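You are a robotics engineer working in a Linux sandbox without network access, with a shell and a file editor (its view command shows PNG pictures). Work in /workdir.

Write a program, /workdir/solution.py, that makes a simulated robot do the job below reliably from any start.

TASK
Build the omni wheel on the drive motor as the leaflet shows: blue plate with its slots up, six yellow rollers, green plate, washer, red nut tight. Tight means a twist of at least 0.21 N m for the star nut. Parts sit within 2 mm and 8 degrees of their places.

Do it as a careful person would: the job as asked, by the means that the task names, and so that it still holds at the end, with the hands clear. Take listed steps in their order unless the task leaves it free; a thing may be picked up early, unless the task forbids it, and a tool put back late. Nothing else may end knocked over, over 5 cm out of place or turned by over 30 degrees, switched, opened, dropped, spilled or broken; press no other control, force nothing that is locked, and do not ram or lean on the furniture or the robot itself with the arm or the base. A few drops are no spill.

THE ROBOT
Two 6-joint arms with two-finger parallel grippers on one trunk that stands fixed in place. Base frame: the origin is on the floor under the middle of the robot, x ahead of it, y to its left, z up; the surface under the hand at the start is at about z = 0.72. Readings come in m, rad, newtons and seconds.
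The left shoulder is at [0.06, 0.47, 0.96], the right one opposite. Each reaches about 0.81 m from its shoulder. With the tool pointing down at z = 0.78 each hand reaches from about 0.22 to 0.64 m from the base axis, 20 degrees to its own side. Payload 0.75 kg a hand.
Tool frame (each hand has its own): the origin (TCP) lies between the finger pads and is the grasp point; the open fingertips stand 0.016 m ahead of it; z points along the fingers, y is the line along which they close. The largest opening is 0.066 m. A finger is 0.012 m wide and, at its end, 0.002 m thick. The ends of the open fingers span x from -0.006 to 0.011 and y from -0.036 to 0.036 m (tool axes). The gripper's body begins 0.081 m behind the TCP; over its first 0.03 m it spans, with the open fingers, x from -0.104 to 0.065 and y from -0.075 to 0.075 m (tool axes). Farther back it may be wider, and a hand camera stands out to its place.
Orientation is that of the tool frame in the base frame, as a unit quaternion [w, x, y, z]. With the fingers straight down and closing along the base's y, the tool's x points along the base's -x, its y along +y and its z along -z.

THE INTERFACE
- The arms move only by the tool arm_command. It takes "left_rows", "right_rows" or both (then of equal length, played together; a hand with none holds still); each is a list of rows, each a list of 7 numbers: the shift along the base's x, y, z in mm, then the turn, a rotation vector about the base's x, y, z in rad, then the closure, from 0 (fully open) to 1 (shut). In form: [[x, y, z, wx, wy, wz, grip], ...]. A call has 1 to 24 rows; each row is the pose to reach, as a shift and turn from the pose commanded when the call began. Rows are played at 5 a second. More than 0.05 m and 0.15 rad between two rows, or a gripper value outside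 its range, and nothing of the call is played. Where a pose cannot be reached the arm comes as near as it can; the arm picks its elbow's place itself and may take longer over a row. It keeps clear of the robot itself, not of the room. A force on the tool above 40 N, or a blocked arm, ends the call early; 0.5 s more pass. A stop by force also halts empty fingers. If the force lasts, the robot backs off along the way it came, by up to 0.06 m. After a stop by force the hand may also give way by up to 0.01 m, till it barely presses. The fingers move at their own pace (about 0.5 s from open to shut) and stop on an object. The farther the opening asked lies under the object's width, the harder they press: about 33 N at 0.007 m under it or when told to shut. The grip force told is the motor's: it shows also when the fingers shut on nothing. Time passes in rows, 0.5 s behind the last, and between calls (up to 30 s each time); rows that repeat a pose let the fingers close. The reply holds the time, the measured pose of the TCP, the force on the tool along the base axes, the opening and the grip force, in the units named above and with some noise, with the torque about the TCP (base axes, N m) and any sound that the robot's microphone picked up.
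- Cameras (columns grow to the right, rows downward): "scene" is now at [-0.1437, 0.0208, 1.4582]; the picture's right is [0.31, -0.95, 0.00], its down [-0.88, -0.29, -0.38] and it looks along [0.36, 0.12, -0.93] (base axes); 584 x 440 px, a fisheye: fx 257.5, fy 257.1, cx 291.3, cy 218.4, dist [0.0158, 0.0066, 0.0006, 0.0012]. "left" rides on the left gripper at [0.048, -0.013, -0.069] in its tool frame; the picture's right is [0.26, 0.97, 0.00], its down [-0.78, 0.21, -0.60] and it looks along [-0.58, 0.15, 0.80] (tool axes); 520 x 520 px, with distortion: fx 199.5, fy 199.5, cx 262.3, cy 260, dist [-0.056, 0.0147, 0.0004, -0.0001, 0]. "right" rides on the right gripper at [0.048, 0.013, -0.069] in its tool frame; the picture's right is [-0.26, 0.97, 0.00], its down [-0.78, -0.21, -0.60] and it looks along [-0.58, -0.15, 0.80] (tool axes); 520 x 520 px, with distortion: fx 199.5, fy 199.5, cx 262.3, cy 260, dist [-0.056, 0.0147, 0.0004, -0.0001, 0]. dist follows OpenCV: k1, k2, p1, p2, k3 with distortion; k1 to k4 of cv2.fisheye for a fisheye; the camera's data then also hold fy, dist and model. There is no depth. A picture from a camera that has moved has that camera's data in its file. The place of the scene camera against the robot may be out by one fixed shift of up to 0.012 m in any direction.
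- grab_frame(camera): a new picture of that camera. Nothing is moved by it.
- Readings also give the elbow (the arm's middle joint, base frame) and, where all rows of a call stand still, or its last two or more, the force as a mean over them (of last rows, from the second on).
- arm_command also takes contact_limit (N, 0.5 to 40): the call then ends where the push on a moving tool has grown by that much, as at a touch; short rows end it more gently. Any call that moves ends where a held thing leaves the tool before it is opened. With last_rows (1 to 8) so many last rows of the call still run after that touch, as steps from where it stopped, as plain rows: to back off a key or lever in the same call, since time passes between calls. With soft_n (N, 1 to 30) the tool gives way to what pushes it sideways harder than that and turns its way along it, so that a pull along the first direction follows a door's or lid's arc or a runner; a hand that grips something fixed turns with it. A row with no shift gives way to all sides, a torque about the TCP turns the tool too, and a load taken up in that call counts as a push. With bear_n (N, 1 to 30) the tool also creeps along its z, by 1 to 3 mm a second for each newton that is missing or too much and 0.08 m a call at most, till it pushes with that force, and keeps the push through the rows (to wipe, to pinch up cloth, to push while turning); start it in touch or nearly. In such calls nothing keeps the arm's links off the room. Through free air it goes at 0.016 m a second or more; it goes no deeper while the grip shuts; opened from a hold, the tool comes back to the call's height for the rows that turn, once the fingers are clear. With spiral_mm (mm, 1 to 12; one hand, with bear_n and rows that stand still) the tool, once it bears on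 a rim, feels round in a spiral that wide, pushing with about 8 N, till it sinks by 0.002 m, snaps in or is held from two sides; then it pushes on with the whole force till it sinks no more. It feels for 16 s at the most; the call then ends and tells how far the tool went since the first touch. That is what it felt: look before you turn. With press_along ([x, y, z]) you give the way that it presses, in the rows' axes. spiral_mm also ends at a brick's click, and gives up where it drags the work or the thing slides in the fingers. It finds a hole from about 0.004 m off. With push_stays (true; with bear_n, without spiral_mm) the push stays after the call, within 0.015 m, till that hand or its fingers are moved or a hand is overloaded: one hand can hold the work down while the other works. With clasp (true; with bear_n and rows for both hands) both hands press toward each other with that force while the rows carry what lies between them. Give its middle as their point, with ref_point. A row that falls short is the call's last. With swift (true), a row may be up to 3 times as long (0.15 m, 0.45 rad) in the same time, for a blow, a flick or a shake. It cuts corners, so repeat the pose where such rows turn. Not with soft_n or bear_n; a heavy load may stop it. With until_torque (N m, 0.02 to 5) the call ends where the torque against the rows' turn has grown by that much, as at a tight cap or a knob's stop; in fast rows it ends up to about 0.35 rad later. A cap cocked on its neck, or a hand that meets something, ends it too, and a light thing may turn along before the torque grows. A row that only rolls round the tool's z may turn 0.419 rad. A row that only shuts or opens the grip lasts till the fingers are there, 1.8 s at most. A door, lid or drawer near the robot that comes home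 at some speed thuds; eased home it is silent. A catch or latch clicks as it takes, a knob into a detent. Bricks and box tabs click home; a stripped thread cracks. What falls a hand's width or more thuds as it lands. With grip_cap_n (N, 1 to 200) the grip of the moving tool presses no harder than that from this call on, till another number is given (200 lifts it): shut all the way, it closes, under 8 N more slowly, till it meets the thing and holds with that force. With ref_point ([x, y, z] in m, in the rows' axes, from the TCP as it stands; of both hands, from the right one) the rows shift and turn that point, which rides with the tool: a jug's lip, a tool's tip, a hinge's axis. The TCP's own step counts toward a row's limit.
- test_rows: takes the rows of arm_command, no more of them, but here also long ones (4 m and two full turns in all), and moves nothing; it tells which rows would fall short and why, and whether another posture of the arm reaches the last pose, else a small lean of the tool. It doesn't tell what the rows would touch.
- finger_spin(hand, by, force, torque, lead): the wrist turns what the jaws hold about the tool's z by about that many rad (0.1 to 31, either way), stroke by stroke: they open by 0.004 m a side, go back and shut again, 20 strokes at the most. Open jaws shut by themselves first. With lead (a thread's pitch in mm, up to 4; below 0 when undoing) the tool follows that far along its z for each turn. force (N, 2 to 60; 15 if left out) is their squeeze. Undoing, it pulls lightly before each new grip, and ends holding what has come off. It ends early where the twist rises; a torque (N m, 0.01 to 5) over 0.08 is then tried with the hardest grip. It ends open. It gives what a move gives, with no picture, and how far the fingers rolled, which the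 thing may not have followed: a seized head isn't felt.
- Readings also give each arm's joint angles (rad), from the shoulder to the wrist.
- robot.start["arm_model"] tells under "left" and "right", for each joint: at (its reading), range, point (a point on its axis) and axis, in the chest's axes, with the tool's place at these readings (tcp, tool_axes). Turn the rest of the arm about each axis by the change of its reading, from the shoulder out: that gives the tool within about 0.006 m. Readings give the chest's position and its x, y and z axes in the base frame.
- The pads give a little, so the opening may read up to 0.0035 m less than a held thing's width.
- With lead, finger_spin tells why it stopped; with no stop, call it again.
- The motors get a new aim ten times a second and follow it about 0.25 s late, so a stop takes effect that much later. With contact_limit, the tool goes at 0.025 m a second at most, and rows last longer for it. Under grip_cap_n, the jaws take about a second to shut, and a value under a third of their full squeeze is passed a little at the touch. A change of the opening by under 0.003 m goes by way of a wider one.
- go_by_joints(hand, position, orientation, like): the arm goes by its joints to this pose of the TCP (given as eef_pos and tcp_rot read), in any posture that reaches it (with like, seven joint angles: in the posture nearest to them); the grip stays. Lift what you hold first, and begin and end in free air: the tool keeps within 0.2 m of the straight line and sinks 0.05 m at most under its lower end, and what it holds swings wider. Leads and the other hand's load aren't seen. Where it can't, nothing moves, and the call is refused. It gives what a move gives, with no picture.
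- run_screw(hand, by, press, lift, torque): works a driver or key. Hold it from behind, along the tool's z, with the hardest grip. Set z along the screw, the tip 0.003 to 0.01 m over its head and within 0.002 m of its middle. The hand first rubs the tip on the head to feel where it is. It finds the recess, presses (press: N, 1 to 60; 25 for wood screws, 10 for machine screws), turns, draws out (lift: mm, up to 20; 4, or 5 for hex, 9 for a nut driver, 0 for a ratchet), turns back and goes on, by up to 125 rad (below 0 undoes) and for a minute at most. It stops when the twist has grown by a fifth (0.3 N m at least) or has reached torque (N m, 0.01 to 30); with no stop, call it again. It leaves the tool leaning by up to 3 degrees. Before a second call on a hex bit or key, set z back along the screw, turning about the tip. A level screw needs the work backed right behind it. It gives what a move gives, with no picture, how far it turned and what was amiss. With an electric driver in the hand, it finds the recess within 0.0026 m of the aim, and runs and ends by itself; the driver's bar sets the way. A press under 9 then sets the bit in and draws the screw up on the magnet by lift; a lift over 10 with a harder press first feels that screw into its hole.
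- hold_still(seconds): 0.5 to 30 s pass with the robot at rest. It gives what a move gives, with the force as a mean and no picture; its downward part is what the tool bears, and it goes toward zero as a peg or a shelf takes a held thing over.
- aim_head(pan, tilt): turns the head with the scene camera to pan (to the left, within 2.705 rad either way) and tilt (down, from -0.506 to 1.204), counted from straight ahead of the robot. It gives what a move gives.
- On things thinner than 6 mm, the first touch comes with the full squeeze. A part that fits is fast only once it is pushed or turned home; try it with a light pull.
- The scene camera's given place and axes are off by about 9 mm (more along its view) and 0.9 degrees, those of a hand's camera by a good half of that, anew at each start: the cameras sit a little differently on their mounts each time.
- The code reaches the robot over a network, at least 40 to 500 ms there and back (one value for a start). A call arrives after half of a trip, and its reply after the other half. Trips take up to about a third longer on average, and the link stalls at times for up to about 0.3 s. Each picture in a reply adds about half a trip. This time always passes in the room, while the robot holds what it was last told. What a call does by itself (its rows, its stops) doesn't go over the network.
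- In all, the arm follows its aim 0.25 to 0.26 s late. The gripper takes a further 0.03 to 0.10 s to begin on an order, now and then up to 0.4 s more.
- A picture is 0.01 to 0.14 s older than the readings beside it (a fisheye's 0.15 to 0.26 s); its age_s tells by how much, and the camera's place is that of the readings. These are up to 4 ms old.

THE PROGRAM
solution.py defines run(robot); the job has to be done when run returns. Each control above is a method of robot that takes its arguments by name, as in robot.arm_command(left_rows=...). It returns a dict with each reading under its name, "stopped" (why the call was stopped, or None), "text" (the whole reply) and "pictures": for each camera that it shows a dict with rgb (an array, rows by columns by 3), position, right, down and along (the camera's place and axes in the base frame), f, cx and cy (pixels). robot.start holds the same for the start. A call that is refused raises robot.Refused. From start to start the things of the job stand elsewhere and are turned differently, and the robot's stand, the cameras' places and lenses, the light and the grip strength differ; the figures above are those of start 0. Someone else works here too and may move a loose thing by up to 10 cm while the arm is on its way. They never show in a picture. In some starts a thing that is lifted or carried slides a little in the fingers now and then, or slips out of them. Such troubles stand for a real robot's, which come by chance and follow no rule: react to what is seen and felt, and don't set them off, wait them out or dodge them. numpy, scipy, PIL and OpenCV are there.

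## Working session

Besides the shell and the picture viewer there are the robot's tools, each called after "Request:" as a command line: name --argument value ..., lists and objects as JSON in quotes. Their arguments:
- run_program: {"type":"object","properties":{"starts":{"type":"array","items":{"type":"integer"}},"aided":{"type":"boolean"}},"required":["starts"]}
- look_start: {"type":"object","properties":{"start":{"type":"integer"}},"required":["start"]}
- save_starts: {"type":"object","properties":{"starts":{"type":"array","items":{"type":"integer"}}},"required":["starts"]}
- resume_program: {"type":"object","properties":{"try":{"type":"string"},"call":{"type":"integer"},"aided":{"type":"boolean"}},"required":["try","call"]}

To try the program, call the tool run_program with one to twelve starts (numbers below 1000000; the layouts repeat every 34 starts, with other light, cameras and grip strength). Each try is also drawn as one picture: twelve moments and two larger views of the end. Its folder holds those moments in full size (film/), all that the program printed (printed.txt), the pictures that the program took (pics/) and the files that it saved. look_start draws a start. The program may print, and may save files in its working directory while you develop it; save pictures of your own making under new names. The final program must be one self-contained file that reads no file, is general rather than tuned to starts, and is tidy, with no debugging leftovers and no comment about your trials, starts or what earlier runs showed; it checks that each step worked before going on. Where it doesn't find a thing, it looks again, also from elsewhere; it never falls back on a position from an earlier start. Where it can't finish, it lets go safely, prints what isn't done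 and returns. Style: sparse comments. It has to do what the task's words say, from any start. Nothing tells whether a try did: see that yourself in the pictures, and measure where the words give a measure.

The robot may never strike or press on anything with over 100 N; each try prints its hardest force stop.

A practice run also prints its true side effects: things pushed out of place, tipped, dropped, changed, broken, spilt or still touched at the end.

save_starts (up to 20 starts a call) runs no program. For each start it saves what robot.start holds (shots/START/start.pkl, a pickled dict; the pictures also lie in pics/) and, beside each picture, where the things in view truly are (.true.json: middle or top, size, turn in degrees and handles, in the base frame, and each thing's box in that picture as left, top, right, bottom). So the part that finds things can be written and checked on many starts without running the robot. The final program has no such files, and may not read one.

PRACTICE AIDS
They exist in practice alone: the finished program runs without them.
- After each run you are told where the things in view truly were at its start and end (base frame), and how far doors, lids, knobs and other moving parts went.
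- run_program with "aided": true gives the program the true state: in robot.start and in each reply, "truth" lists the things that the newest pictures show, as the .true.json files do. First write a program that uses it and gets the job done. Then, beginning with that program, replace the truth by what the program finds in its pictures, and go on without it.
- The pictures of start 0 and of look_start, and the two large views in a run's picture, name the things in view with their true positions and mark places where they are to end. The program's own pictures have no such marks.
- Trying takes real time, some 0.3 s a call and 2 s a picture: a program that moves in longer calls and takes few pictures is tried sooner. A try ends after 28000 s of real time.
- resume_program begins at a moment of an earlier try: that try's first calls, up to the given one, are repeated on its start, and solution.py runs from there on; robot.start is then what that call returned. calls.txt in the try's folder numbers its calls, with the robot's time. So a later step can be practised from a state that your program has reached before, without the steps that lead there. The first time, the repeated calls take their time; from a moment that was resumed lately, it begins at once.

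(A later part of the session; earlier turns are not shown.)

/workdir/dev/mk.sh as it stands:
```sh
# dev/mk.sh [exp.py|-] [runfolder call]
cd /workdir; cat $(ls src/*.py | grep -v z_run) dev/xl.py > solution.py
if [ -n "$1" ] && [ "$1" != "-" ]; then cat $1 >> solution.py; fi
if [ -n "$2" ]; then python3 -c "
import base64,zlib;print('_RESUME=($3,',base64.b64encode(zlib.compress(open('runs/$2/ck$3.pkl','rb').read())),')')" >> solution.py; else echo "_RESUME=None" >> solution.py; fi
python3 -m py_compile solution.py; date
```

```bash
cd /workdir && sed -n 430,840p src/k_job.py; cat src/z_run.py
```

```text
    def squeeze(self, arm, kind, grip):
        arm.jaws(0)
        L("closed", arm.opening, arm.squeeze)
        if not -5 * MM < arm.opening - grip.width < 2 * MM:
            # Too wide a grip has met something lower down, too narrow a one has passed over the part.
            trim = self.trim.get((arm, grip), 0) + np.sign(arm.opening - grip.width) * MM
            self.trim[arm, grip] = np.clip(trim, -1 * MM, 2 * MM)
            arm.jaws(max(grip.opening, arm.opening + 10 * MM))
            raise Trouble(f"the grip on the {kind.name} failed")

    def fetch(self, arm, thing, grip):
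        self.setbacks.append((arm, grip, thing.T[:3, 3]))
        self.close_in(arm, thing, grip, lambda: self.taking(arm, thing, grip)[1])
        self.squeeze(arm, thing.kind, grip)
        self.setbacks.pop()
        self.drop(thing)
        thing.T = inv(arm.tool()) @ thing.T
        thing.T[1, 3] = 0
        thing.holder, arm.held, arm.grip = arm, thing, grip
        self.gauge.expect(thing, [1, 0.4, 1, 30, 60, 30])
        arm.glide(shifted(arm.tool(), HOVER * UP), free=False)
        self.look_down(arm)

    def look_for(self, arm, thing):
        if not self.gauge.track(self.picture(arm), thing):
            self.lose(thing)
            raise Trouble(f"the {thing.kind.name} is no longer where it was")
        self.gauge.level(thing)
        L("seen", thing)

    def look_down(self, arm, seat=None):
        """Measures the part in the hand and what it is to go on."""
        view = self.picture(arm)
        if not self.gauge.track(view, arm.held) and (seat is None or seat.base):
            raise Trouble(f"the {arm.held.kind.name} can't be made out in the hand")
        L("held", mmdeg(min((gap(pose(), arm.held.T @ w @ arm.grip.T) for w in arm.held.kind.twins), key=lambda d: np.linalg.norm(d[3:]))), arm.held)
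        if seat and seat.base:
            self.gauge.measure(view, self.motor, 0.45)
            self.review_base(view, seat)

    def lower(self, arm, seat, twin):
        """Takes the part in the hand down to its seat."""
        thing = arm.held
        # The pictures tell least along the line of sight, so further tries vary the aim that way.
        sight = unit((seat.tool(twin @ inv(thing.T)) @ self.gauge.lens[arm.name])[:3, 2] * [1, 1, 0])
        vary = (0, 1.2, -1.2, 0, 2.2, -2.2)[seat.tries % 6] * MM * sight

        def aim(up):
            return shifted(seat.tool(twin @ inv(thing.T), up), vary)

        def height():
            return thing.place()[2, 3] - apply(aim(0), thing.T[:3, 3])[2]

        self.travel(arm, arm.angles(aim(seat.hover)))
        self.look_down(arm, seat)
        seat.tries += 1
        arm.land(lambda: aim(seat.stages[0]), thing.T[:3, 3], 8, lambda: self.look_down(arm, seat),
                 (0.65 if seat.base else 2) * MM)
        for up in seat.stages[1:]:
            enough = max(up + 2.5 * MM, seat.slack) if up > seat.stages[-1] else seat.slack
            for push in range(3):
                arm.slide(apply(aim(up), thing.T[:3, 3]), thing.T[:3, 3], 0.2, False)
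                if height() > enough and seat.base and (push or height() > up + 3.5 * MM):
                    L("wiggle", height() / MM)
                    arm.wiggle()
                    L("wiggled", height() / MM)
                if height() < enough or (push and height() > up + 3.5 * MM):
                    break
            if height() > enough:
                L("down", height() / MM)
                arm.relax()
                raise Trouble(f"the {thing.kind.name} doesn't go down")
        L("down", height() / MM)

    def let_go(self, arm, seat):
        """Releases the part in the hand and rises; says whether it is then seen about there."""
        thing = arm.held
        arm.jaws(arm.grip.width + 5 * MM)
        thing.T, thing.holder, arm.held = thing.place(), None, None
        if seat.base:
            thing.T = pose(np.r_[thing.T[:2, 3], seat.place()[2, 3]], rz(heading(thing.T[:3, 0])))
        self.gauge.tie(thing, seat.base or self.motor, [1, 1, 2, 30, 30, 40])
        self.loose.append(thing)
        arm.glide(shifted(arm.tool(), seat.hover * UP), free=False)
        arm.jaws(arm.WIDE)
        view = self.picture(arm)
        self.review_base(view, seat)
        return self.gauge.track(view, thing)

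    def review_base(self, view, seat):
        """Measures the blue plate anew, which has some play on the shaft."""
        if seat.base and seat.kind is ROLLER:
            self.gauge.track(view, seat.base)
        elif seat.base and seat.kind is GREEN:
            self.gauge.loosen(seat.base, [0.3, 0.3, 0.1, 5, 5, 20])
            self.gauge.measure(view, seat.base, 0.5)

    def set_aside(self, arm, seats):
        thing = arm.held
        seat, twin = self.stopover(arm, seats)
        self.blocked.append((seat.T[:3, 3], 0.0))
        self.lower(arm, seat, twin)
        self.blocked.pop()
        if not self.let_go(arm, seat):
            self.lose(thing)

    def enter(self, thing, seats):
        """Counts a part as built if it sits on one of the seats."""
        for seat in seats:
            if seat.part is None and np.linalg.norm((seat.place() - thing.T)[:3, 3]) < 0.012 and seat.holds(thing):
                seat.part = thing
                self.loose.remove(thing)
                return True
        return False

    def put(self, arm, seat, twin):
        thing = arm.held
        self.lower(arm, seat, twin)
        seen = self.let_go(arm, seat)
        for swing in (0.8, -0.8):
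            if seen and self.enter(thing, [seat]):
                return
            self.gauge.loosen(thing, [1, 1, 2, 40, 40, 40])
            view = self.look_at_wheel(swing)
            self.review_base(view, seat)
            seen |= self.gauge.track(view, thing)
            # A roller among others may show too little of its outline, but it was felt to go in.
            seen |= thing.kind is ROLLER and swing < 0 and bool(self.gauge.shows(view, thing))
        if not seen:
            self.lose(thing)
        if not (seen and self.enter(thing, [seat])):
            raise Trouble(f"the {thing.kind.name} doesn't sit right")

    def check_rollers(self, closely):
        """Makes sure that all rollers still lie in their slots, or that each lies right."""
        doubts = {seat: 0 for seat in self.seats if seat.kind is ROLLER}
        for swing in (0.7, -0.7, 0):
            if doubts:
                view = self.look_at_wheel(swing)
                self.review_base(view, next(iter(doubts)))
            for seat in list(doubts):
                right = self.gauge.shows(view, seat.part)
                if right and closely:
                    right = seat.holds(seat.part) if self.gauge.track(view, seat.part) else None
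                L("roller", self.seats.index(seat), right)
                if right:
                    del doubts[seat]
                elif right is not None:
                    doubts[seat] += 1
        amiss = [seat for seat, count in doubts.items() if count > 1]
        for seat in amiss:
            self.lose(seat.part)
        if amiss:
            raise Trouble("a roller has left its slots")

    def step(self, seats):
        """Takes one part a step nearer to one of these empty seats."""
        arm, kind = self.active, seats[0].kind
        if not (arm and arm.held):
            if kind is GREEN and not any(map(self.aloft, self.lying(kind))):
                self.check_rollers(seats[0].tries > 2)
            if kind is BLUE and seats[0].tries > 2 and not any(map(self.aloft, self.lying(kind))):
                self.retune()
            self.search(seats)
            if any(self.enter(thing, seats) for thing in self.lying(kind)):
                return
            arm, thing, grip, self.plan = self.choose(self.lying(kind), seats)
            L("plan", arm.name, thing, kind.grips.index(grip), seats.index(self.plan))
            self.fetch(arm, thing, grip)
            L("checkpoint", self)
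        if arm.grip.final and self.fails % 4 < 3:
            for seat in sorted(seats, key=lambda s: s is not self.plan):
                _, twin = self.placing(arm, seat, arm.grip, inv(arm.held.T))
                if twin is not None:
                    return self.put(arm, seat, twin)
        self.set_aside(arm, seats)
        raise Trouble(f"the {kind.name} has to be gripped anew")

    def look_behind(self):
        """Finds the parts that lie close around the motor or behind it."""
        spots = [apply(self.room(), (0.085, y, 0)) for y in (-0.04, 0.04)]
        for p in sorted(spots, key=lambda p: self.nearest(p) is not self.active):
            self.inspect(p, BLUE, 0.14)
        for kind, leads in self.leads.items():
            for p in leads:
                known = any(np.linalg.norm((t.T[:3, 3] - p)[:2]) < 0.02 for t in self.lying(kind))
                if self.in_shadow(p) and kind is not BLUE and not known:
                    self.inspect(p, kind)

    def in_shadow(self, p):
        """Whether the wheel may be in the way of a hand that reaches for that point."""
        x, y, _ = apply(inv(self.room()), p)
        return x > -0.07 and abs(y) < 0.09 + 0.6 * max(x, 0)

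    def clear_way(self):
        """Sets aside one of the parts that would be hard to get at beside the wheel; says whether there was one."""
        arm = self.active
        if not (arm and arm.held):
            hard = []
            for thing in self.loose:
                if thing.kind is not BLUE and self.in_shadow(thing.T[:3, 3]):
                    later, now = self.best_take(thing, True), self.best_take(thing)
                    L("shadow", thing, round(now[0], 1), round(later[0], 1))
                    if now[0] + 4 < later[0]:
                        hard.append((*now, thing))
            if not hard:
                return False
            _, arm, grip, thing = min(hard, key=lambda way: way[0])
            L("plan", arm.name, thing, thing.kind.grips.index(grip), "aside")
            self.fetch(arm, thing, grip)
        plate = Thing(BLUE, self.seats_for(BLUE)[0].place())
        self.set_aside(arm, self.seats_for(arm.held.kind, plate))
        return True

    def recover(self):
        """Gets the hand clear after a step that went wrong."""
        arm = self.active
        if arm is None:
            return
        arm.rest()
        if arm.held and arm.opening < arm.grip.width - 5 * MM:
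            self.lose(arm.held)
            arm.held = None
        if not arm.held and arm.closure == 1:
            arm.jaws(arm.opening + 13 * MM)
        if self.clear and self.clear - arm.tool()[2, 3] > 8 * MM:
            arm.glide(pose(np.r_[arm.tool()[:2, 3], self.clear], arm.tool()[:3, :3]), free=False)

    def persist(self, action):
        """Repeats an action till it goes through."""
        for self.fails in range(14):
            try:
                if self.fails:
                    self.recover()
                L("checkpoint", self)
                return action()
            except (Trouble, self.robot.Refused) as trouble:
                L("trouble", trouble)
                reason = trouble
        raise Hopeless(reason)

    def seats_for(self, kind, plate=None):
        if kind is BLUE:
            return [Seat(kind, self.motor, pose(BLUE_TOP * UP, rz(SIXTH / 2)), (25.7, 18, 9, -0.5), 2)]
        if kind is ROLLER:
            pocket = pose((POCKET, 0, -AXLE_DEPTH), rz(np.pi / 2))
            return [Seat(kind, plate, twin @ pocket, (12.5, 6, -0.3), floor=AXLE_DEPTH / MM) for twin in BLUE.twins]
        if kind is GREEN:
            return [Seat(kind, plate, pose(0.4 * MM * UP), (17.1, 10, 4, -0.7))]
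        if kind is WASHER:
            return [Seat(kind, self.motor, pose(HUB_TOP * UP), (20.2, 12, 3), 7, floor=0)]
        return [Seat(kind, self.motor, pose(NUT_START * UP), (8, 1, -1.5), 2.5, twins=WASHER.twins)]

    def advance(self):
        """Does the next step of the leaflet."""
        for kind in ORDER:
            if all(seat.kind is not kind for seat in self.seats):
                self.seats += self.seats_for(kind, self.seats and self.seats[0].part)
            empty = [seat for seat in self.seats if seat.kind is kind and seat.part is None]
            if empty:
                return self.step(empty)
        self.tighten()

    # ------------------------------------------------------------ tightening

    def sweep(self, nut):
        """The arm and the grip for turning the nut, the yaw at which a stroke ends, and its greatest length."""
        best = (np.inf, None)
        for arm in self.arms:
            yaws = heading(nut.T[:3, 3] - arm.true.shoulder) + np.arange(-9, 10) * 12 * DEG
            for grip in (grip for grip in NUT.grips if grip.final):
                strain = [easiest(arm, [pose(nut.T[:3, 3], rz(yaw)) @ grip.T], Hand(grip.opening),
                                  self.obstacles(nut), HOVER)[0] for yaw in yaws]
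                for steps, extra in ((6, 3.0), (11, 0.0)):
                    worst = ndimage.maximum_filter1d(strain, steps + 1, mode="constant", cval=np.inf, origin=-((steps + 1) // 2))
                    total = worst.min() + extra + self.dislike(arm, grip, nut.T[:3, 3])
                    if total < best[0]:
                        best = (total, (arm, grip, yaws[worst.argmin()], steps * 12 * DEG))
        if best[1] is None:
            raise Hopeless("there is no room to turn the nut")
        L("strokes", best[0], best[1][0].name, NUT.grips.index(best[1][1]), best[1][2] / DEG, best[1][3] / DEG)
        return best[1]

    def about_nut(self, T, angle, sink=0.0):
        axis = pose(self.seats[-1].part.T[:3, 3])
        return axis @ pose(-sink * UP, rz(angle)) @ inv(axis) @ T

    def swing(self, arm, T, angle, pace, sink=0.0, **options):
        """Turns the tool about the nut's axis, from the pose T on."""
        shares = np.linspace(0, 1, 2 + int(abs(angle) / pace))[1:]
        arm.follow([arm.angles(self.about_nut(T, angle * s, sink * s)) for s in shares], False, **options)

    @staticmethod
    def twist(arm):
        return arm.reply[arm.name + "_ft_torque"][2]

    def firm_up(self, arm, idle):
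        """Turns on in small steps; says whether the twist has risen enough above the idle one."""
        start, opening = arm.tool(), arm.opening
        path = [arm.angles(self.about_nut(start, -a * DEG)) for a in range(3, 40, 3)]
        arm.follow(path[:1], False)
        for a, b in zip(path, path[1:]):
            arm.send([arm.sent + b - a] * 4)
            L("firm", round(gap(start, arm.tool())[5] / DEG, 1), self.twist(arm), arm.opening, arm.reply[arm.name + "_wrist_force"])
            if self.twist(arm) > idle + FIRM:
                return True
            if arm.opening > opening + 1.2 * MM:
                # The fingers begin to ride up the lobes.
                return self.twist(arm) > idle + 0.8 * FIRM
        return False

    def tighten(self):
        nut, cover = self.seats[-1].part, self.seats[-3].part
        arm, grip, end, room = self.sweep(nut)

        def length():
            return room - (end + room - heading(nut.T[:3, 0])) % SIXTH

        def start():
            return pose(nut.T[:3, 3], rz(end + length())) @ grip.T

        def height():
            return nut.T[2, 3] - cover.T[2, 3] - GREEN.height - WASHER.height

        self.setbacks.append((arm, grip, nut.T[:3, 3]))
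        self.close_in(arm, nut, grip, lambda: inv(nut.T) @ start())
        heights, twists, met, askew = [], [0.12], False, 0
        while len(heights) < 90:
            heights.append(height())
            stalled = len(heights) > 5 and heights[-6] - height() < 0.6 * MM
            self.squeeze(arm, NUT, grip)
            before, wanted, firm = arm.tool(), length(), False
            if met or (stalled and height() < 1.5 * MM):
                firm, met = self.firm_up(arm, np.median(twists)), False
            else:
                try:
                    self.swing(arm, before, -wanted, 0.11, (4 if stalled else 1) * MM, until_torque=0.15)
                    twists.append(self.twist(arm))
                    met = twists[-1] > np.median(twists) + 0.15
                    firm = twists[-1] > np.median(twists) + 1.7 * FIRM
                except Interrupted:
                    met = True
            turned = gap(before, arm.tool())[5]
            L("stroke", len(heights), round(wanted / DEG), round(turned / DEG, 1), "height", round(height() / MM, 2), arm.opening,
              arm.reply[arm.name + "_ft_torque"], arm.reply[arm.name + "_wrist_force"], met, firm)
            if firm and height() > 2 * MM:
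                # Stiff so high up, the nut has gone on askew.
                askew += 1
                if askew > 3:
                    raise Hopeless("the nut binds before it is down")
                self.swing(arm, arm.tool(), room - wanted - turned, 0.11)
                turned, firm = gap(before, arm.tool())[5], False
            arm.jaws(grip.opening)
            nut.T = nudged(nut.T, np.array([0, 0, turned * PITCH / (2 * np.pi), 0, 0, turned]))
            if firm:
                self.tight = True
                return
            self.wind_back(arm, start())
            view = self.picture(arm)
            self.gauge.measure(view, cover, 0.45)
            self.gauge.loosen(nut, [0.1, 0.1, 0.2, 3, 3, 60])
            if not self.gauge.measure(view, nut, 0.45):
                raise Trouble("the nut can't be made out")
            L("miss", mmdeg(gap(arm.tool(), start())), nut)
            if abs(gap(arm.tool(), start())[5]) > 0.08:
                self.wind_back(arm, start())
            for _ in range(2):
                if np.linalg.norm(apply(start(), TIP) - apply(arm.tool(), TIP)) > 1.2 * MM:
                    arm.slide(apply(start(), TIP), TIP, 0.1, False)
            if len(heights) % 6 == 5:
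                L("checkpoint", self)
        raise Hopeless("the nut doesn't come tight")

    def wind_back(self, arm, T):
        """Swings the open fingers round the nut to the pose T."""
        angle = gap(arm.tool(), T)[5]
        self.swing(arm, self.about_nut(T, -angle), angle, 0.13)

    # ------------------------------------------------------------ the whole

    def assemble(self):
        for _ in range(8):
            if self.seats or not self.persist(self.clear_way):
                break
        for _ in range(30):
            if not self.tight:
                self.persist(self.advance)

    def build(self):
        self.begin()
        self.look_behind()
        self.assemble()

    def withdraw(self):
        """Sets down what is held and takes the hands clear."""
        self.recover()
        if self.active and self.active.held:
            self.set_aside(self.active, [])
        self.park()

    def undone(self):
        built = [seat.kind for seat in self.seats if seat.part]
        names = [kind.name + "s" * (kind is ROLLER) for kind in ORDER if built.count(kind) < (6 if kind is ROLLER else 1)]
        return ", ".join(names + ["tightening"])
def run(robot):
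    job = Job(robot)
    try:
        job.build()
    except (Hopeless, Trouble, robot.Refused) as reason:
        print(f"Giving up: {reason}.")
    try:
        job.persist(job.withdraw)
    except Hopeless as reason:
        print(f"The hands are not clear: {reason}.")
    print("The wheel is built and its nut is tight." if job.tight else f"Not done: {job.undone()}.")
```

```bash
cd /workdir && cat src/f_parts.py src/g_room.py
```

```text
# ---------------------------------------------------------------- the parts (sizes in mm)

# The middle of the fingers' end edges in the tool's frame, and half their length.
TIP, TIP_HALF = np.array([3.6, 0, 16.16]) * MM, 4.85 * MM
LEANS = np.array([-15, 0, 8, 16, 23, 29, 35, 40, 45]) * DEG


def finger_section(h):
    """Corners of a finger h mm above its end; y counts outward from where it grips."""
    return [[x, y, 16.16 - h] for x in (-1.24 - 0.363 * h, 8.43 + 0.198 * h) for y in (0.1 * h, 1.62 + 0.451 * h)]


def finger_pieces():
    base = [[x, y, z] for x, z in ((-20, -72), (20, -72), (-26, -55), (27.5, -55), (27.5, -48), (19.5, -38), (-21, -38))
            for y in (0.1 * (16 - z), 28)]
    return [np.array(finger_section(0) + finger_section(66)) * MM, np.array(base) * MM]


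def fingers(opening):
    one = [piece + [0, opening / 2, 0] for piece in finger_pieces()]
    return Shape(one + [piece * [1, -1, 1] for piece in one], 1.2 * MM, lambda x, y, z: z > np.where(x > 0, -8, -33))


class Grip:
    """A way to hold a part; T is the tool's pose in the part's frame.

    The fingers reach down from the height top to low, and their ends lie by ahead beyond the part's middle.
    A grip that isn't final only serves to bring the part nearer."""

    def __init__(self, yaw, lean, ahead, top, low, width, opening, final=True):
        R = facing(yaw, lean)
        tip = rz(yaw) @ [ahead * MM, 0, low * MM + TIP_HALF * abs(np.sin(lean))]
        self.T = pose(tip - R @ TIP, R)
        self.depth, self.width, self.opening, self.final = (top - low) * MM, width * MM, opening * MM, final
        self.skew = 0 if final else 5 * abs(wrap(yaw, np.pi / 2))


class Kind:
    """A kind of part. Its origin lies `rest` above what it stands on; it looks the same every `period`."""

    def __init__(self, name, colour, pieces, rest, radius, height, period, grips=(), spacing=0.8, keep=None):
        self.name, self.colour, self.period, self.grips = name, colour, period, grips
        self.shape = Shape(pieces, spacing * MM, keep, colour is None)
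        self.rest, self.radius, self.height = rest * MM, radius * MM, height * MM
        self.twins = [pose(R=rz(a)) for a in np.arange(0, 6.28, period or 15 * DEG)]
        self.turns = np.outer(np.arange(-6, 6) * period / 12 if period else [0], UP)
        tilts = [rot(flat(a) * tilt * DEG) for tilt, n in ((14, 6), (30, 9), (48, 12)) for a in np.arange(n) * 6.28 / n]
        self.tumbles = np.array([rotvec(R @ rot(turn)) for R in [np.eye(3)] + tilts for turn in self.turns[::2]])


def motor_pieces():
    shaft = np.vstack([prism(hexagon(5.95), 80.15, 104), prism(hexagon(5), 104.9, 104.9)])
    bolts = [prism(ring(3.87, 12) + at, 6.45, 10.9) for at in square(41.4)]
    return [prism(square(50), 0, 6.3), prism(square(1) * [25.7, 25.2], 6.45, 28.5),
            lathe([(17.1, 28.5), (17.1, 42)]), lathe([(18.4, 42), (18.4, 67.9)]), lathe([(13.9, 75.1), (13.9, 80)]),
            shaft, lathe([(3.8, 104.9), (3.8, 123.8), (2.8, 124.8)], 16)] + bolts


def nut_pieces():
    a = np.linspace(-0.5, 0.5, 11) * SIXTH
    side, top = (np.vstack([(r + 1.5 * np.cos(6 * a))[:, None] * np.c_[np.cos(a), np.sin(a)], [0, 0]])
                 for r in (14.8, 13.8))
    return sixfold([np.vstack([prism(side, 14.8, 24), prism(top, 25, 25)])]) + [lathe([(9.8, 0), (9.8, 15.8)], 24)]


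def washer_pieces():
    inner, outer = ring(4.6, 24), ring(12.6, 24)
    return [prism([inner[k - 1], inner[k], outer[k - 1], outer[k]], 0, 5) for k in range(24)]


MOTOR = Kind("motor", None, motor_pieces(), 0, 70, 125, None, spacing=1.2)
SHAFT = Shape(motor_pieces()[4:7], keep=lambda x, y, z: z > 81, creases=True)
BLUE = Kind("blue plate", "blue", sixfold([hex_sector(6.6, 22.56, -8.85, 0), post(22.56, 11.9, 42.5, -8.85, 0)]),
            8.85, 42.5, 9, SIXTH, [Grip(90 * DEG, a, 5.5 * np.tan(a), 0, -7.3, 45.1, 56) for a in LEANS])
GREEN = Kind("green plate", "green", [prism(hexagon(22.65, SIXTH / 2), 0, 3.4), lathe([(14.4, 0), (14.4, 16)], 24)]
             + sixfold([post(22.65, 11.8, 42.5, 0, 3.4)]), 0, 42.5, 16, SIXTH,
             [Grip(yaw * DEG, a, 4 * np.tan(a), 16, 6, 29, 40) for a in LEANS for yaw in (0, 20, 40)])
ROLLER = Kind("roller", "yellow", [lathe([(10.5 - 2.3 * s * s, 11.18 * s) for s in np.linspace(-1, 1, 9)])
                                   @ ry(np.pi / 2).T], 10.5, 15.5, 21, np.pi,
              [Grip(90 * DEG, 0, 0, 10.5, 3.0, 22.4, 28)]
              + [Grip(yaw * DEG, a, 4 * np.tan(a), 10.5, -3.5, width, width + 9, False)
                 for yaw, width in ((0, 21), (-15, 22), (15, 22), (-30, 23.5), (30, 23.5)) for a in LEANS[1::2]]
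              + [Grip(yaw * DEG, 0, 0, 10.5, 3.0, 23.5, 32, False) for yaw in (68, 79, 101, 112)])
ROLLER.twins = [T @ pose(R=rx(a)) for T in ROLLER.twins for a in np.arange(0, 6.28, 7.5 * DEG)]
WASHER = Kind("washer", None, washer_pieces(), 0, 12.5, 5, None,
              [Grip(0, a, np.clip(8 * a, -1.8, 1.8), 5, 0.7, 25, 35) for a in LEANS], keep=lambda x, y, z: z > 4.9)
NUT = Kind("nut", "red", nut_pieces(), 0, 16.3, 25, SIXTH,
           [Grip(0, a, 5 * np.tan(a), 25, 15, 27.5, 41) for a in LEANS]
           + [Grip(yaw * DEG, a, 4 * np.tan(a), 25, 17, 31, 41, False) for yaw in (-20, 20) for a in LEANS[-3:]])

# Heights on the motor's shaft: the blue plate's top, the washer's underside, the nut's before it is turned.
BLUE_TOP, HUB_TOP, NUT_START, PITCH = 89.8 * MM, 106.3 * MM, 119 * MM, 1.25 * MM
POCKET, AXLE_DEPTH = 34 * MM, 2.5 * MM


# ---------------------------------------------------------------- keeping clear

def lattice(xs, ys, zs, pad):
    return np.array([[x, y, z, pad] for x in xs for y in ys for z in zs]) * MM


def finger_points():
    rows = [lattice([25], [8, 26], [-51], 4)]
    for h in (0, 2, 4, 7, 10, 14, 18, 23, 29, 36, 44, 54, 66, 78):
        (x0, y0, z), *_, (x1, y1, _) = finger_section(min(h, 60))
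        rows.append(lattice(np.linspace(x0, x1, 5), np.linspace(y0, y1, 2 + h // 20), [16.16 - h], 0.05 * h))
    return np.vstack(rows)


# Rows of x, y, z and a radius, in the tool's frame.
FINGER = finger_points()
GRIPPER = np.vstack([lattice([-13, 13], np.linspace(-67, 67, 11), [-86, -103], 12),
                     lattice([-35, -55], [-13, 13], [-108, -125], 14),
                     lattice([-73, -93], [-13, 13], [-91, -115], 14),
                     lattice([35, 54], [-13, 13], [-74, -85], 14),
                     lattice([0], [0], [-135, -155, -178, -200], 42)])

LEAFLET_FACE = pose((-0.096, 0, 0), ry(0.505))
# The leaflet's stand counts from the table under its middle; wall, window sill and table count from the motor.
STAND = Shape([apply(LEAFLET_FACE, box((-3, -214, -20), (200, 214, 306)))], 1.0)
STAND_ROOM = Shape([apply(LEAFLET_FACE, box((-3, -230, -20), (200, 230, 320)))], 1.0)
WALL = Shape([box((193, -1500, -500), (600, 1500, 1500)), box((135, -275, 270), (300, 1500, 325))], 1.0)
# The robot's own deck and the feet of its arms, with the room that it keeps around them.
DECK = Shape([box((-500, -700, 0), (198, 700, 824))]
             + [lathe([(120, 800), (120, 910)], 12) + [0.06, y, 0] for y in (-0.47, 0.47)], 1.0)
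TABLE_X, TABLE_Y = (-0.205, 0.195), (-0.38, 0.54)
SLAB = Shape([box((-2000, -2000, -300), (2000, 2000, 0))], 1.0)
CRUISE = 30 * MM


class Hand:
    """The hand as bunches of small balls in the tool's frame, with a part of some kind held at pose T."""

    def __init__(self, opening, margin=0.0, kind=None, T=None):
        one = FINGER + [0, opening / 2, 0, 0]
        sets = [GRIPPER, one, one * [1, -1, 1, 1]]
        if kind:
            load = apply(T, kind.shape.points[::len(kind.shape.points) // 70])
            sets.append(np.c_[load, np.zeros(len(load))])
        bunches = [self.bunched(balls + [0, 0, 0, margin]) for balls in sets]
        self.balls = np.concatenate(bunches)
        self.body = np.arange(len(self.balls)) < len(bunches[0])
        self.middles = self.balls[..., :3].mean(1)
        self.radii = (np.linalg.norm(self.balls[..., :3] - self.middles[:, None], axis=-1) + self.balls[..., 3]).max(1)

    def bunched(self, balls):
        if len(balls) <= 24:
            return np.resize(balls, (1, 24, 4))
        balls = balls[np.argsort(balls[:, np.ptp(balls[:, :3], axis=0).argmax()])]
        return np.concatenate([self.bunched(half) for half in np.array_split(balls, 2)])

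    def clearance(self, chain, qs, obstacles):
        """How far body and forearm, and how far fingers and load stay from the obstacles at some joint angles.

        The obstacles are pairs of shape and pose; 30 mm is as good as more."""
        frames = [chain.frames(q) for q in qs]
        tools = np.array([T for T, _, _ in frames])
        turns, places = tools[:, :3, :3].swapaxes(1, 2), tools[:, None, :3, 3]
        fore = np.linspace(*np.array([joints[2:4] for _, _, joints in frames]).swapaxes(0, 1), 8, axis=1)
        middles = np.concatenate([self.middles @ turns + places, fore], 1)
        radii, count = np.r_[self.radii, np.full(8, 0.04)], len(self.radii)
        room = np.full(middles.shape[:2], 0.03)
        for shape, T in obstacles:
            i, j = np.nonzero(((middles - T[:3, 3]) ** 2).sum(-1) < (shape.size + 0.03 + radii) ** 2)
            if len(i):
                back = inv(T)
                far = shape.depth(apply(back, middles[i, j])) - radii[j]
                near = (far < room[i, j]) & (j < count)
                if near.any():
                    balls = self.balls[j[near]]
                    X = apply(back, balls[..., :3] @ turns[i[near]] + places[i[near]])
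                    far[near] = (shape.depth(X.reshape(-1, 3)).reshape(-1, 24) - balls[..., 3]).min(1)
                room[i, j] = np.minimum(room[i, j], far)
        body = np.r_[self.body, np.ones(8, bool)]
        return room[:, body].min(1), room[:, ~body].min(1), middles

    def lowest(self, T):
        """The height of the body's lowest point, and that of the fingers'."""
        z = apply(T, self.balls[..., :3])[..., 2]
        return (z - self.balls[..., 3])[self.body].min(), z[~self.body].min()


class Router:
    """Finds joint angles to pass on a clear way from q0 to q1."""

    ROOM = 0.018
    WEIGHTS = np.array([60, 60, 40, 20, 20, 10])

    def __init__(self, chain, q0, q1, hand, obstacles):
        self.chain, self.hand = chain, hand
        self.obstacles = obstacles + [(SLAB, pose(UP * (TABLE + CRUISE)))]
        wide, fine, self.ends = hand.clearance(chain, [q0, q1], self.obstacles)
        self.slack = np.minimum(np.minimum(wide, fine), self.ROOM) - 2 * MM
        self.widening = 0.08
        # The ways found out of either end.
        self.trees = [[q0]], [[q1]]

    def length(self, a, b):
        return np.abs(b - a) @ self.WEIGHTS

    def clear(self, a, b):
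        qs = np.linspace(a, b, 2 + int(self.length(a, b)))
        for some in (qs[::-9], qs[1::3], qs[::3], qs[2::3]):
            if len(some):
                wide, fine, middles = self.hand.clearance(self.chain, some, self.obstacles)
                # Close to either end the way may be as narrow as it is there.
                away = np.linalg.norm(middles[:, None] - self.ends, axis=-1).max(-1)
                if (np.minimum(wide, fine) < np.minimum((self.slack + self.widening * away).min(1), self.ROOM)).any():
                    return False
        return True

    def plain(self):
        """Tries going straight, then rising and drawing back at either end."""
        rises, costs, tried = (0.0, 0.025, 0.07, 0.14), ([0.0], [0.0]), set()
        for back in (None, 0.0, 0.05, 0.11, 0.2):
            for tree, cost in zip(self.trees, costs) if back is not None else ():
                T = self.chain.fk(tree[0][0])
                sides = [unit((self.chain.shoulder - T[:3, 3]) * [1, 1, 0]), flat(np.pi), flat(-1.9)] if back else [UP]
                for d in (back * side + up * UP for up in rises[not back:] for side in sides):
                    q = self.chain.ik(shifted(T, d))
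                    if self.chain.ease(q) > 0:
                        way = next((way for way in tree[:1] + tree[:0:-1][:4] if self.clear(way[-1], q)), None)
                        if way:
                            tree.append(way + [q])
                            cost.append(np.linalg.norm(d) + 0.05 * len(way))
            for _, i, j in sorted((a + b, i, j) for i, a in enumerate(costs[0]) for j, b in enumerate(costs[1])):
                a, b = self.trees[0][i], self.trees[1][j]
                if (i, j) not in tried and self.clear(a[-1], b[-1]):
                    return a + b[::-1]
                tried.add((i, j))
        return None

    def winding(self):
        """Grows the ways by random steps till two of them meet."""
        self.widening, dice = 0.03, np.random.default_rng(0)
        for _ in range(2500):
            tree, other = sorted(self.trees, key=lambda tree: len(tree) * dice.random())
            way, aim = tree[int(len(tree) * dice.random() ** 0.5)], other[dice.integers(len(other))][-1]
            q = self.chain.ik(nudged(self.chain.fk(way[-1] + 0.25 * dice.random() * (aim - way[-1])),
                                     dice.normal(size=6) * np.repeat([0.012, 0.1], 3)))
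            if self.chain.ease(q) > 0.02 and self.clear(way[-1], q):
                tree.append(way + [q])
                near = min(other, key=lambda way: self.length(way[-1], q))
                if self.clear(q, near[-1]):
                    return self.straightened(tree[-1] + near[::-1] if tree is self.trees[0] else near + tree[-1][::-1])
        return None

    def straightened(self, way):
        if len(way) < 3:
            return way
        reach = next((i for i in range(len(way) - 1, 1, -1) if self.clear(way[0], way[i])), 1)
        return way[:1] + self.straightened(way[reach:])


def easiest(arm, poses, hand, obstacles, rise=0.0, most_lean=47 * DEG, bold=False):
    """The strain and the index of the least awkward of some poses of the tool, each reached from above.

    If bold, a joint may come close to its limit and a finger may brush something, at a high strain."""
    least, brush = (0.02, 4.5 * MM) if bold else (0.04, -0.3 * MM)
    ranked = []
    for i, T in enumerate(poses):
        lean = np.arccos(np.clip(-T[2, 2], -1, 1))
        ease = arm.chain.ease(arm.true.ik(T)) if lean < most_lean else 0
        if ease > least:
            ranked.append((2 * lean ** 2, ease, i))
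    best = (np.inf, None)
    for strain, ease, i in sorted(ranked, key=lambda r: r[0] + 0.35 / r[1]):
        if strain + 0.35 / ease + 0.4 >= best[0]:
            break
        body, tips = hand.lowest(poses[i])
        if tips < TABLE - 0.5 * MM:
            continue
        qs = [arm.true.ik(shifted(poses[i], s * rise * UP)) for s in ((0, 0.15, 0.45, 1) if rise else (0,))]
        ease = min(map(arm.chain.ease, qs))
        if ease < least:
            continue
        wide, fine, _ = hand.clearance(arm.true, qs, obstacles)
        # Boards and things not yet seen are lower than this.
        wide, fine = min(wide.min(), 3 * (body - TABLE - 0.017)), fine.min()
        if wide > 1 * MM and fine > -brush:
            strain += 0.012 / (wide + 0.002) + 0.002 / (max(fine, 0) + 0.001) + 6 * max(0.3 - fine / MM, 0)
            best = min(best, (strain + 0.35 / ease, i))
    return best
```

```bash
cd /workdir && sh dev/mk.sh -
```

```text
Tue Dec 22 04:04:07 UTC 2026
```

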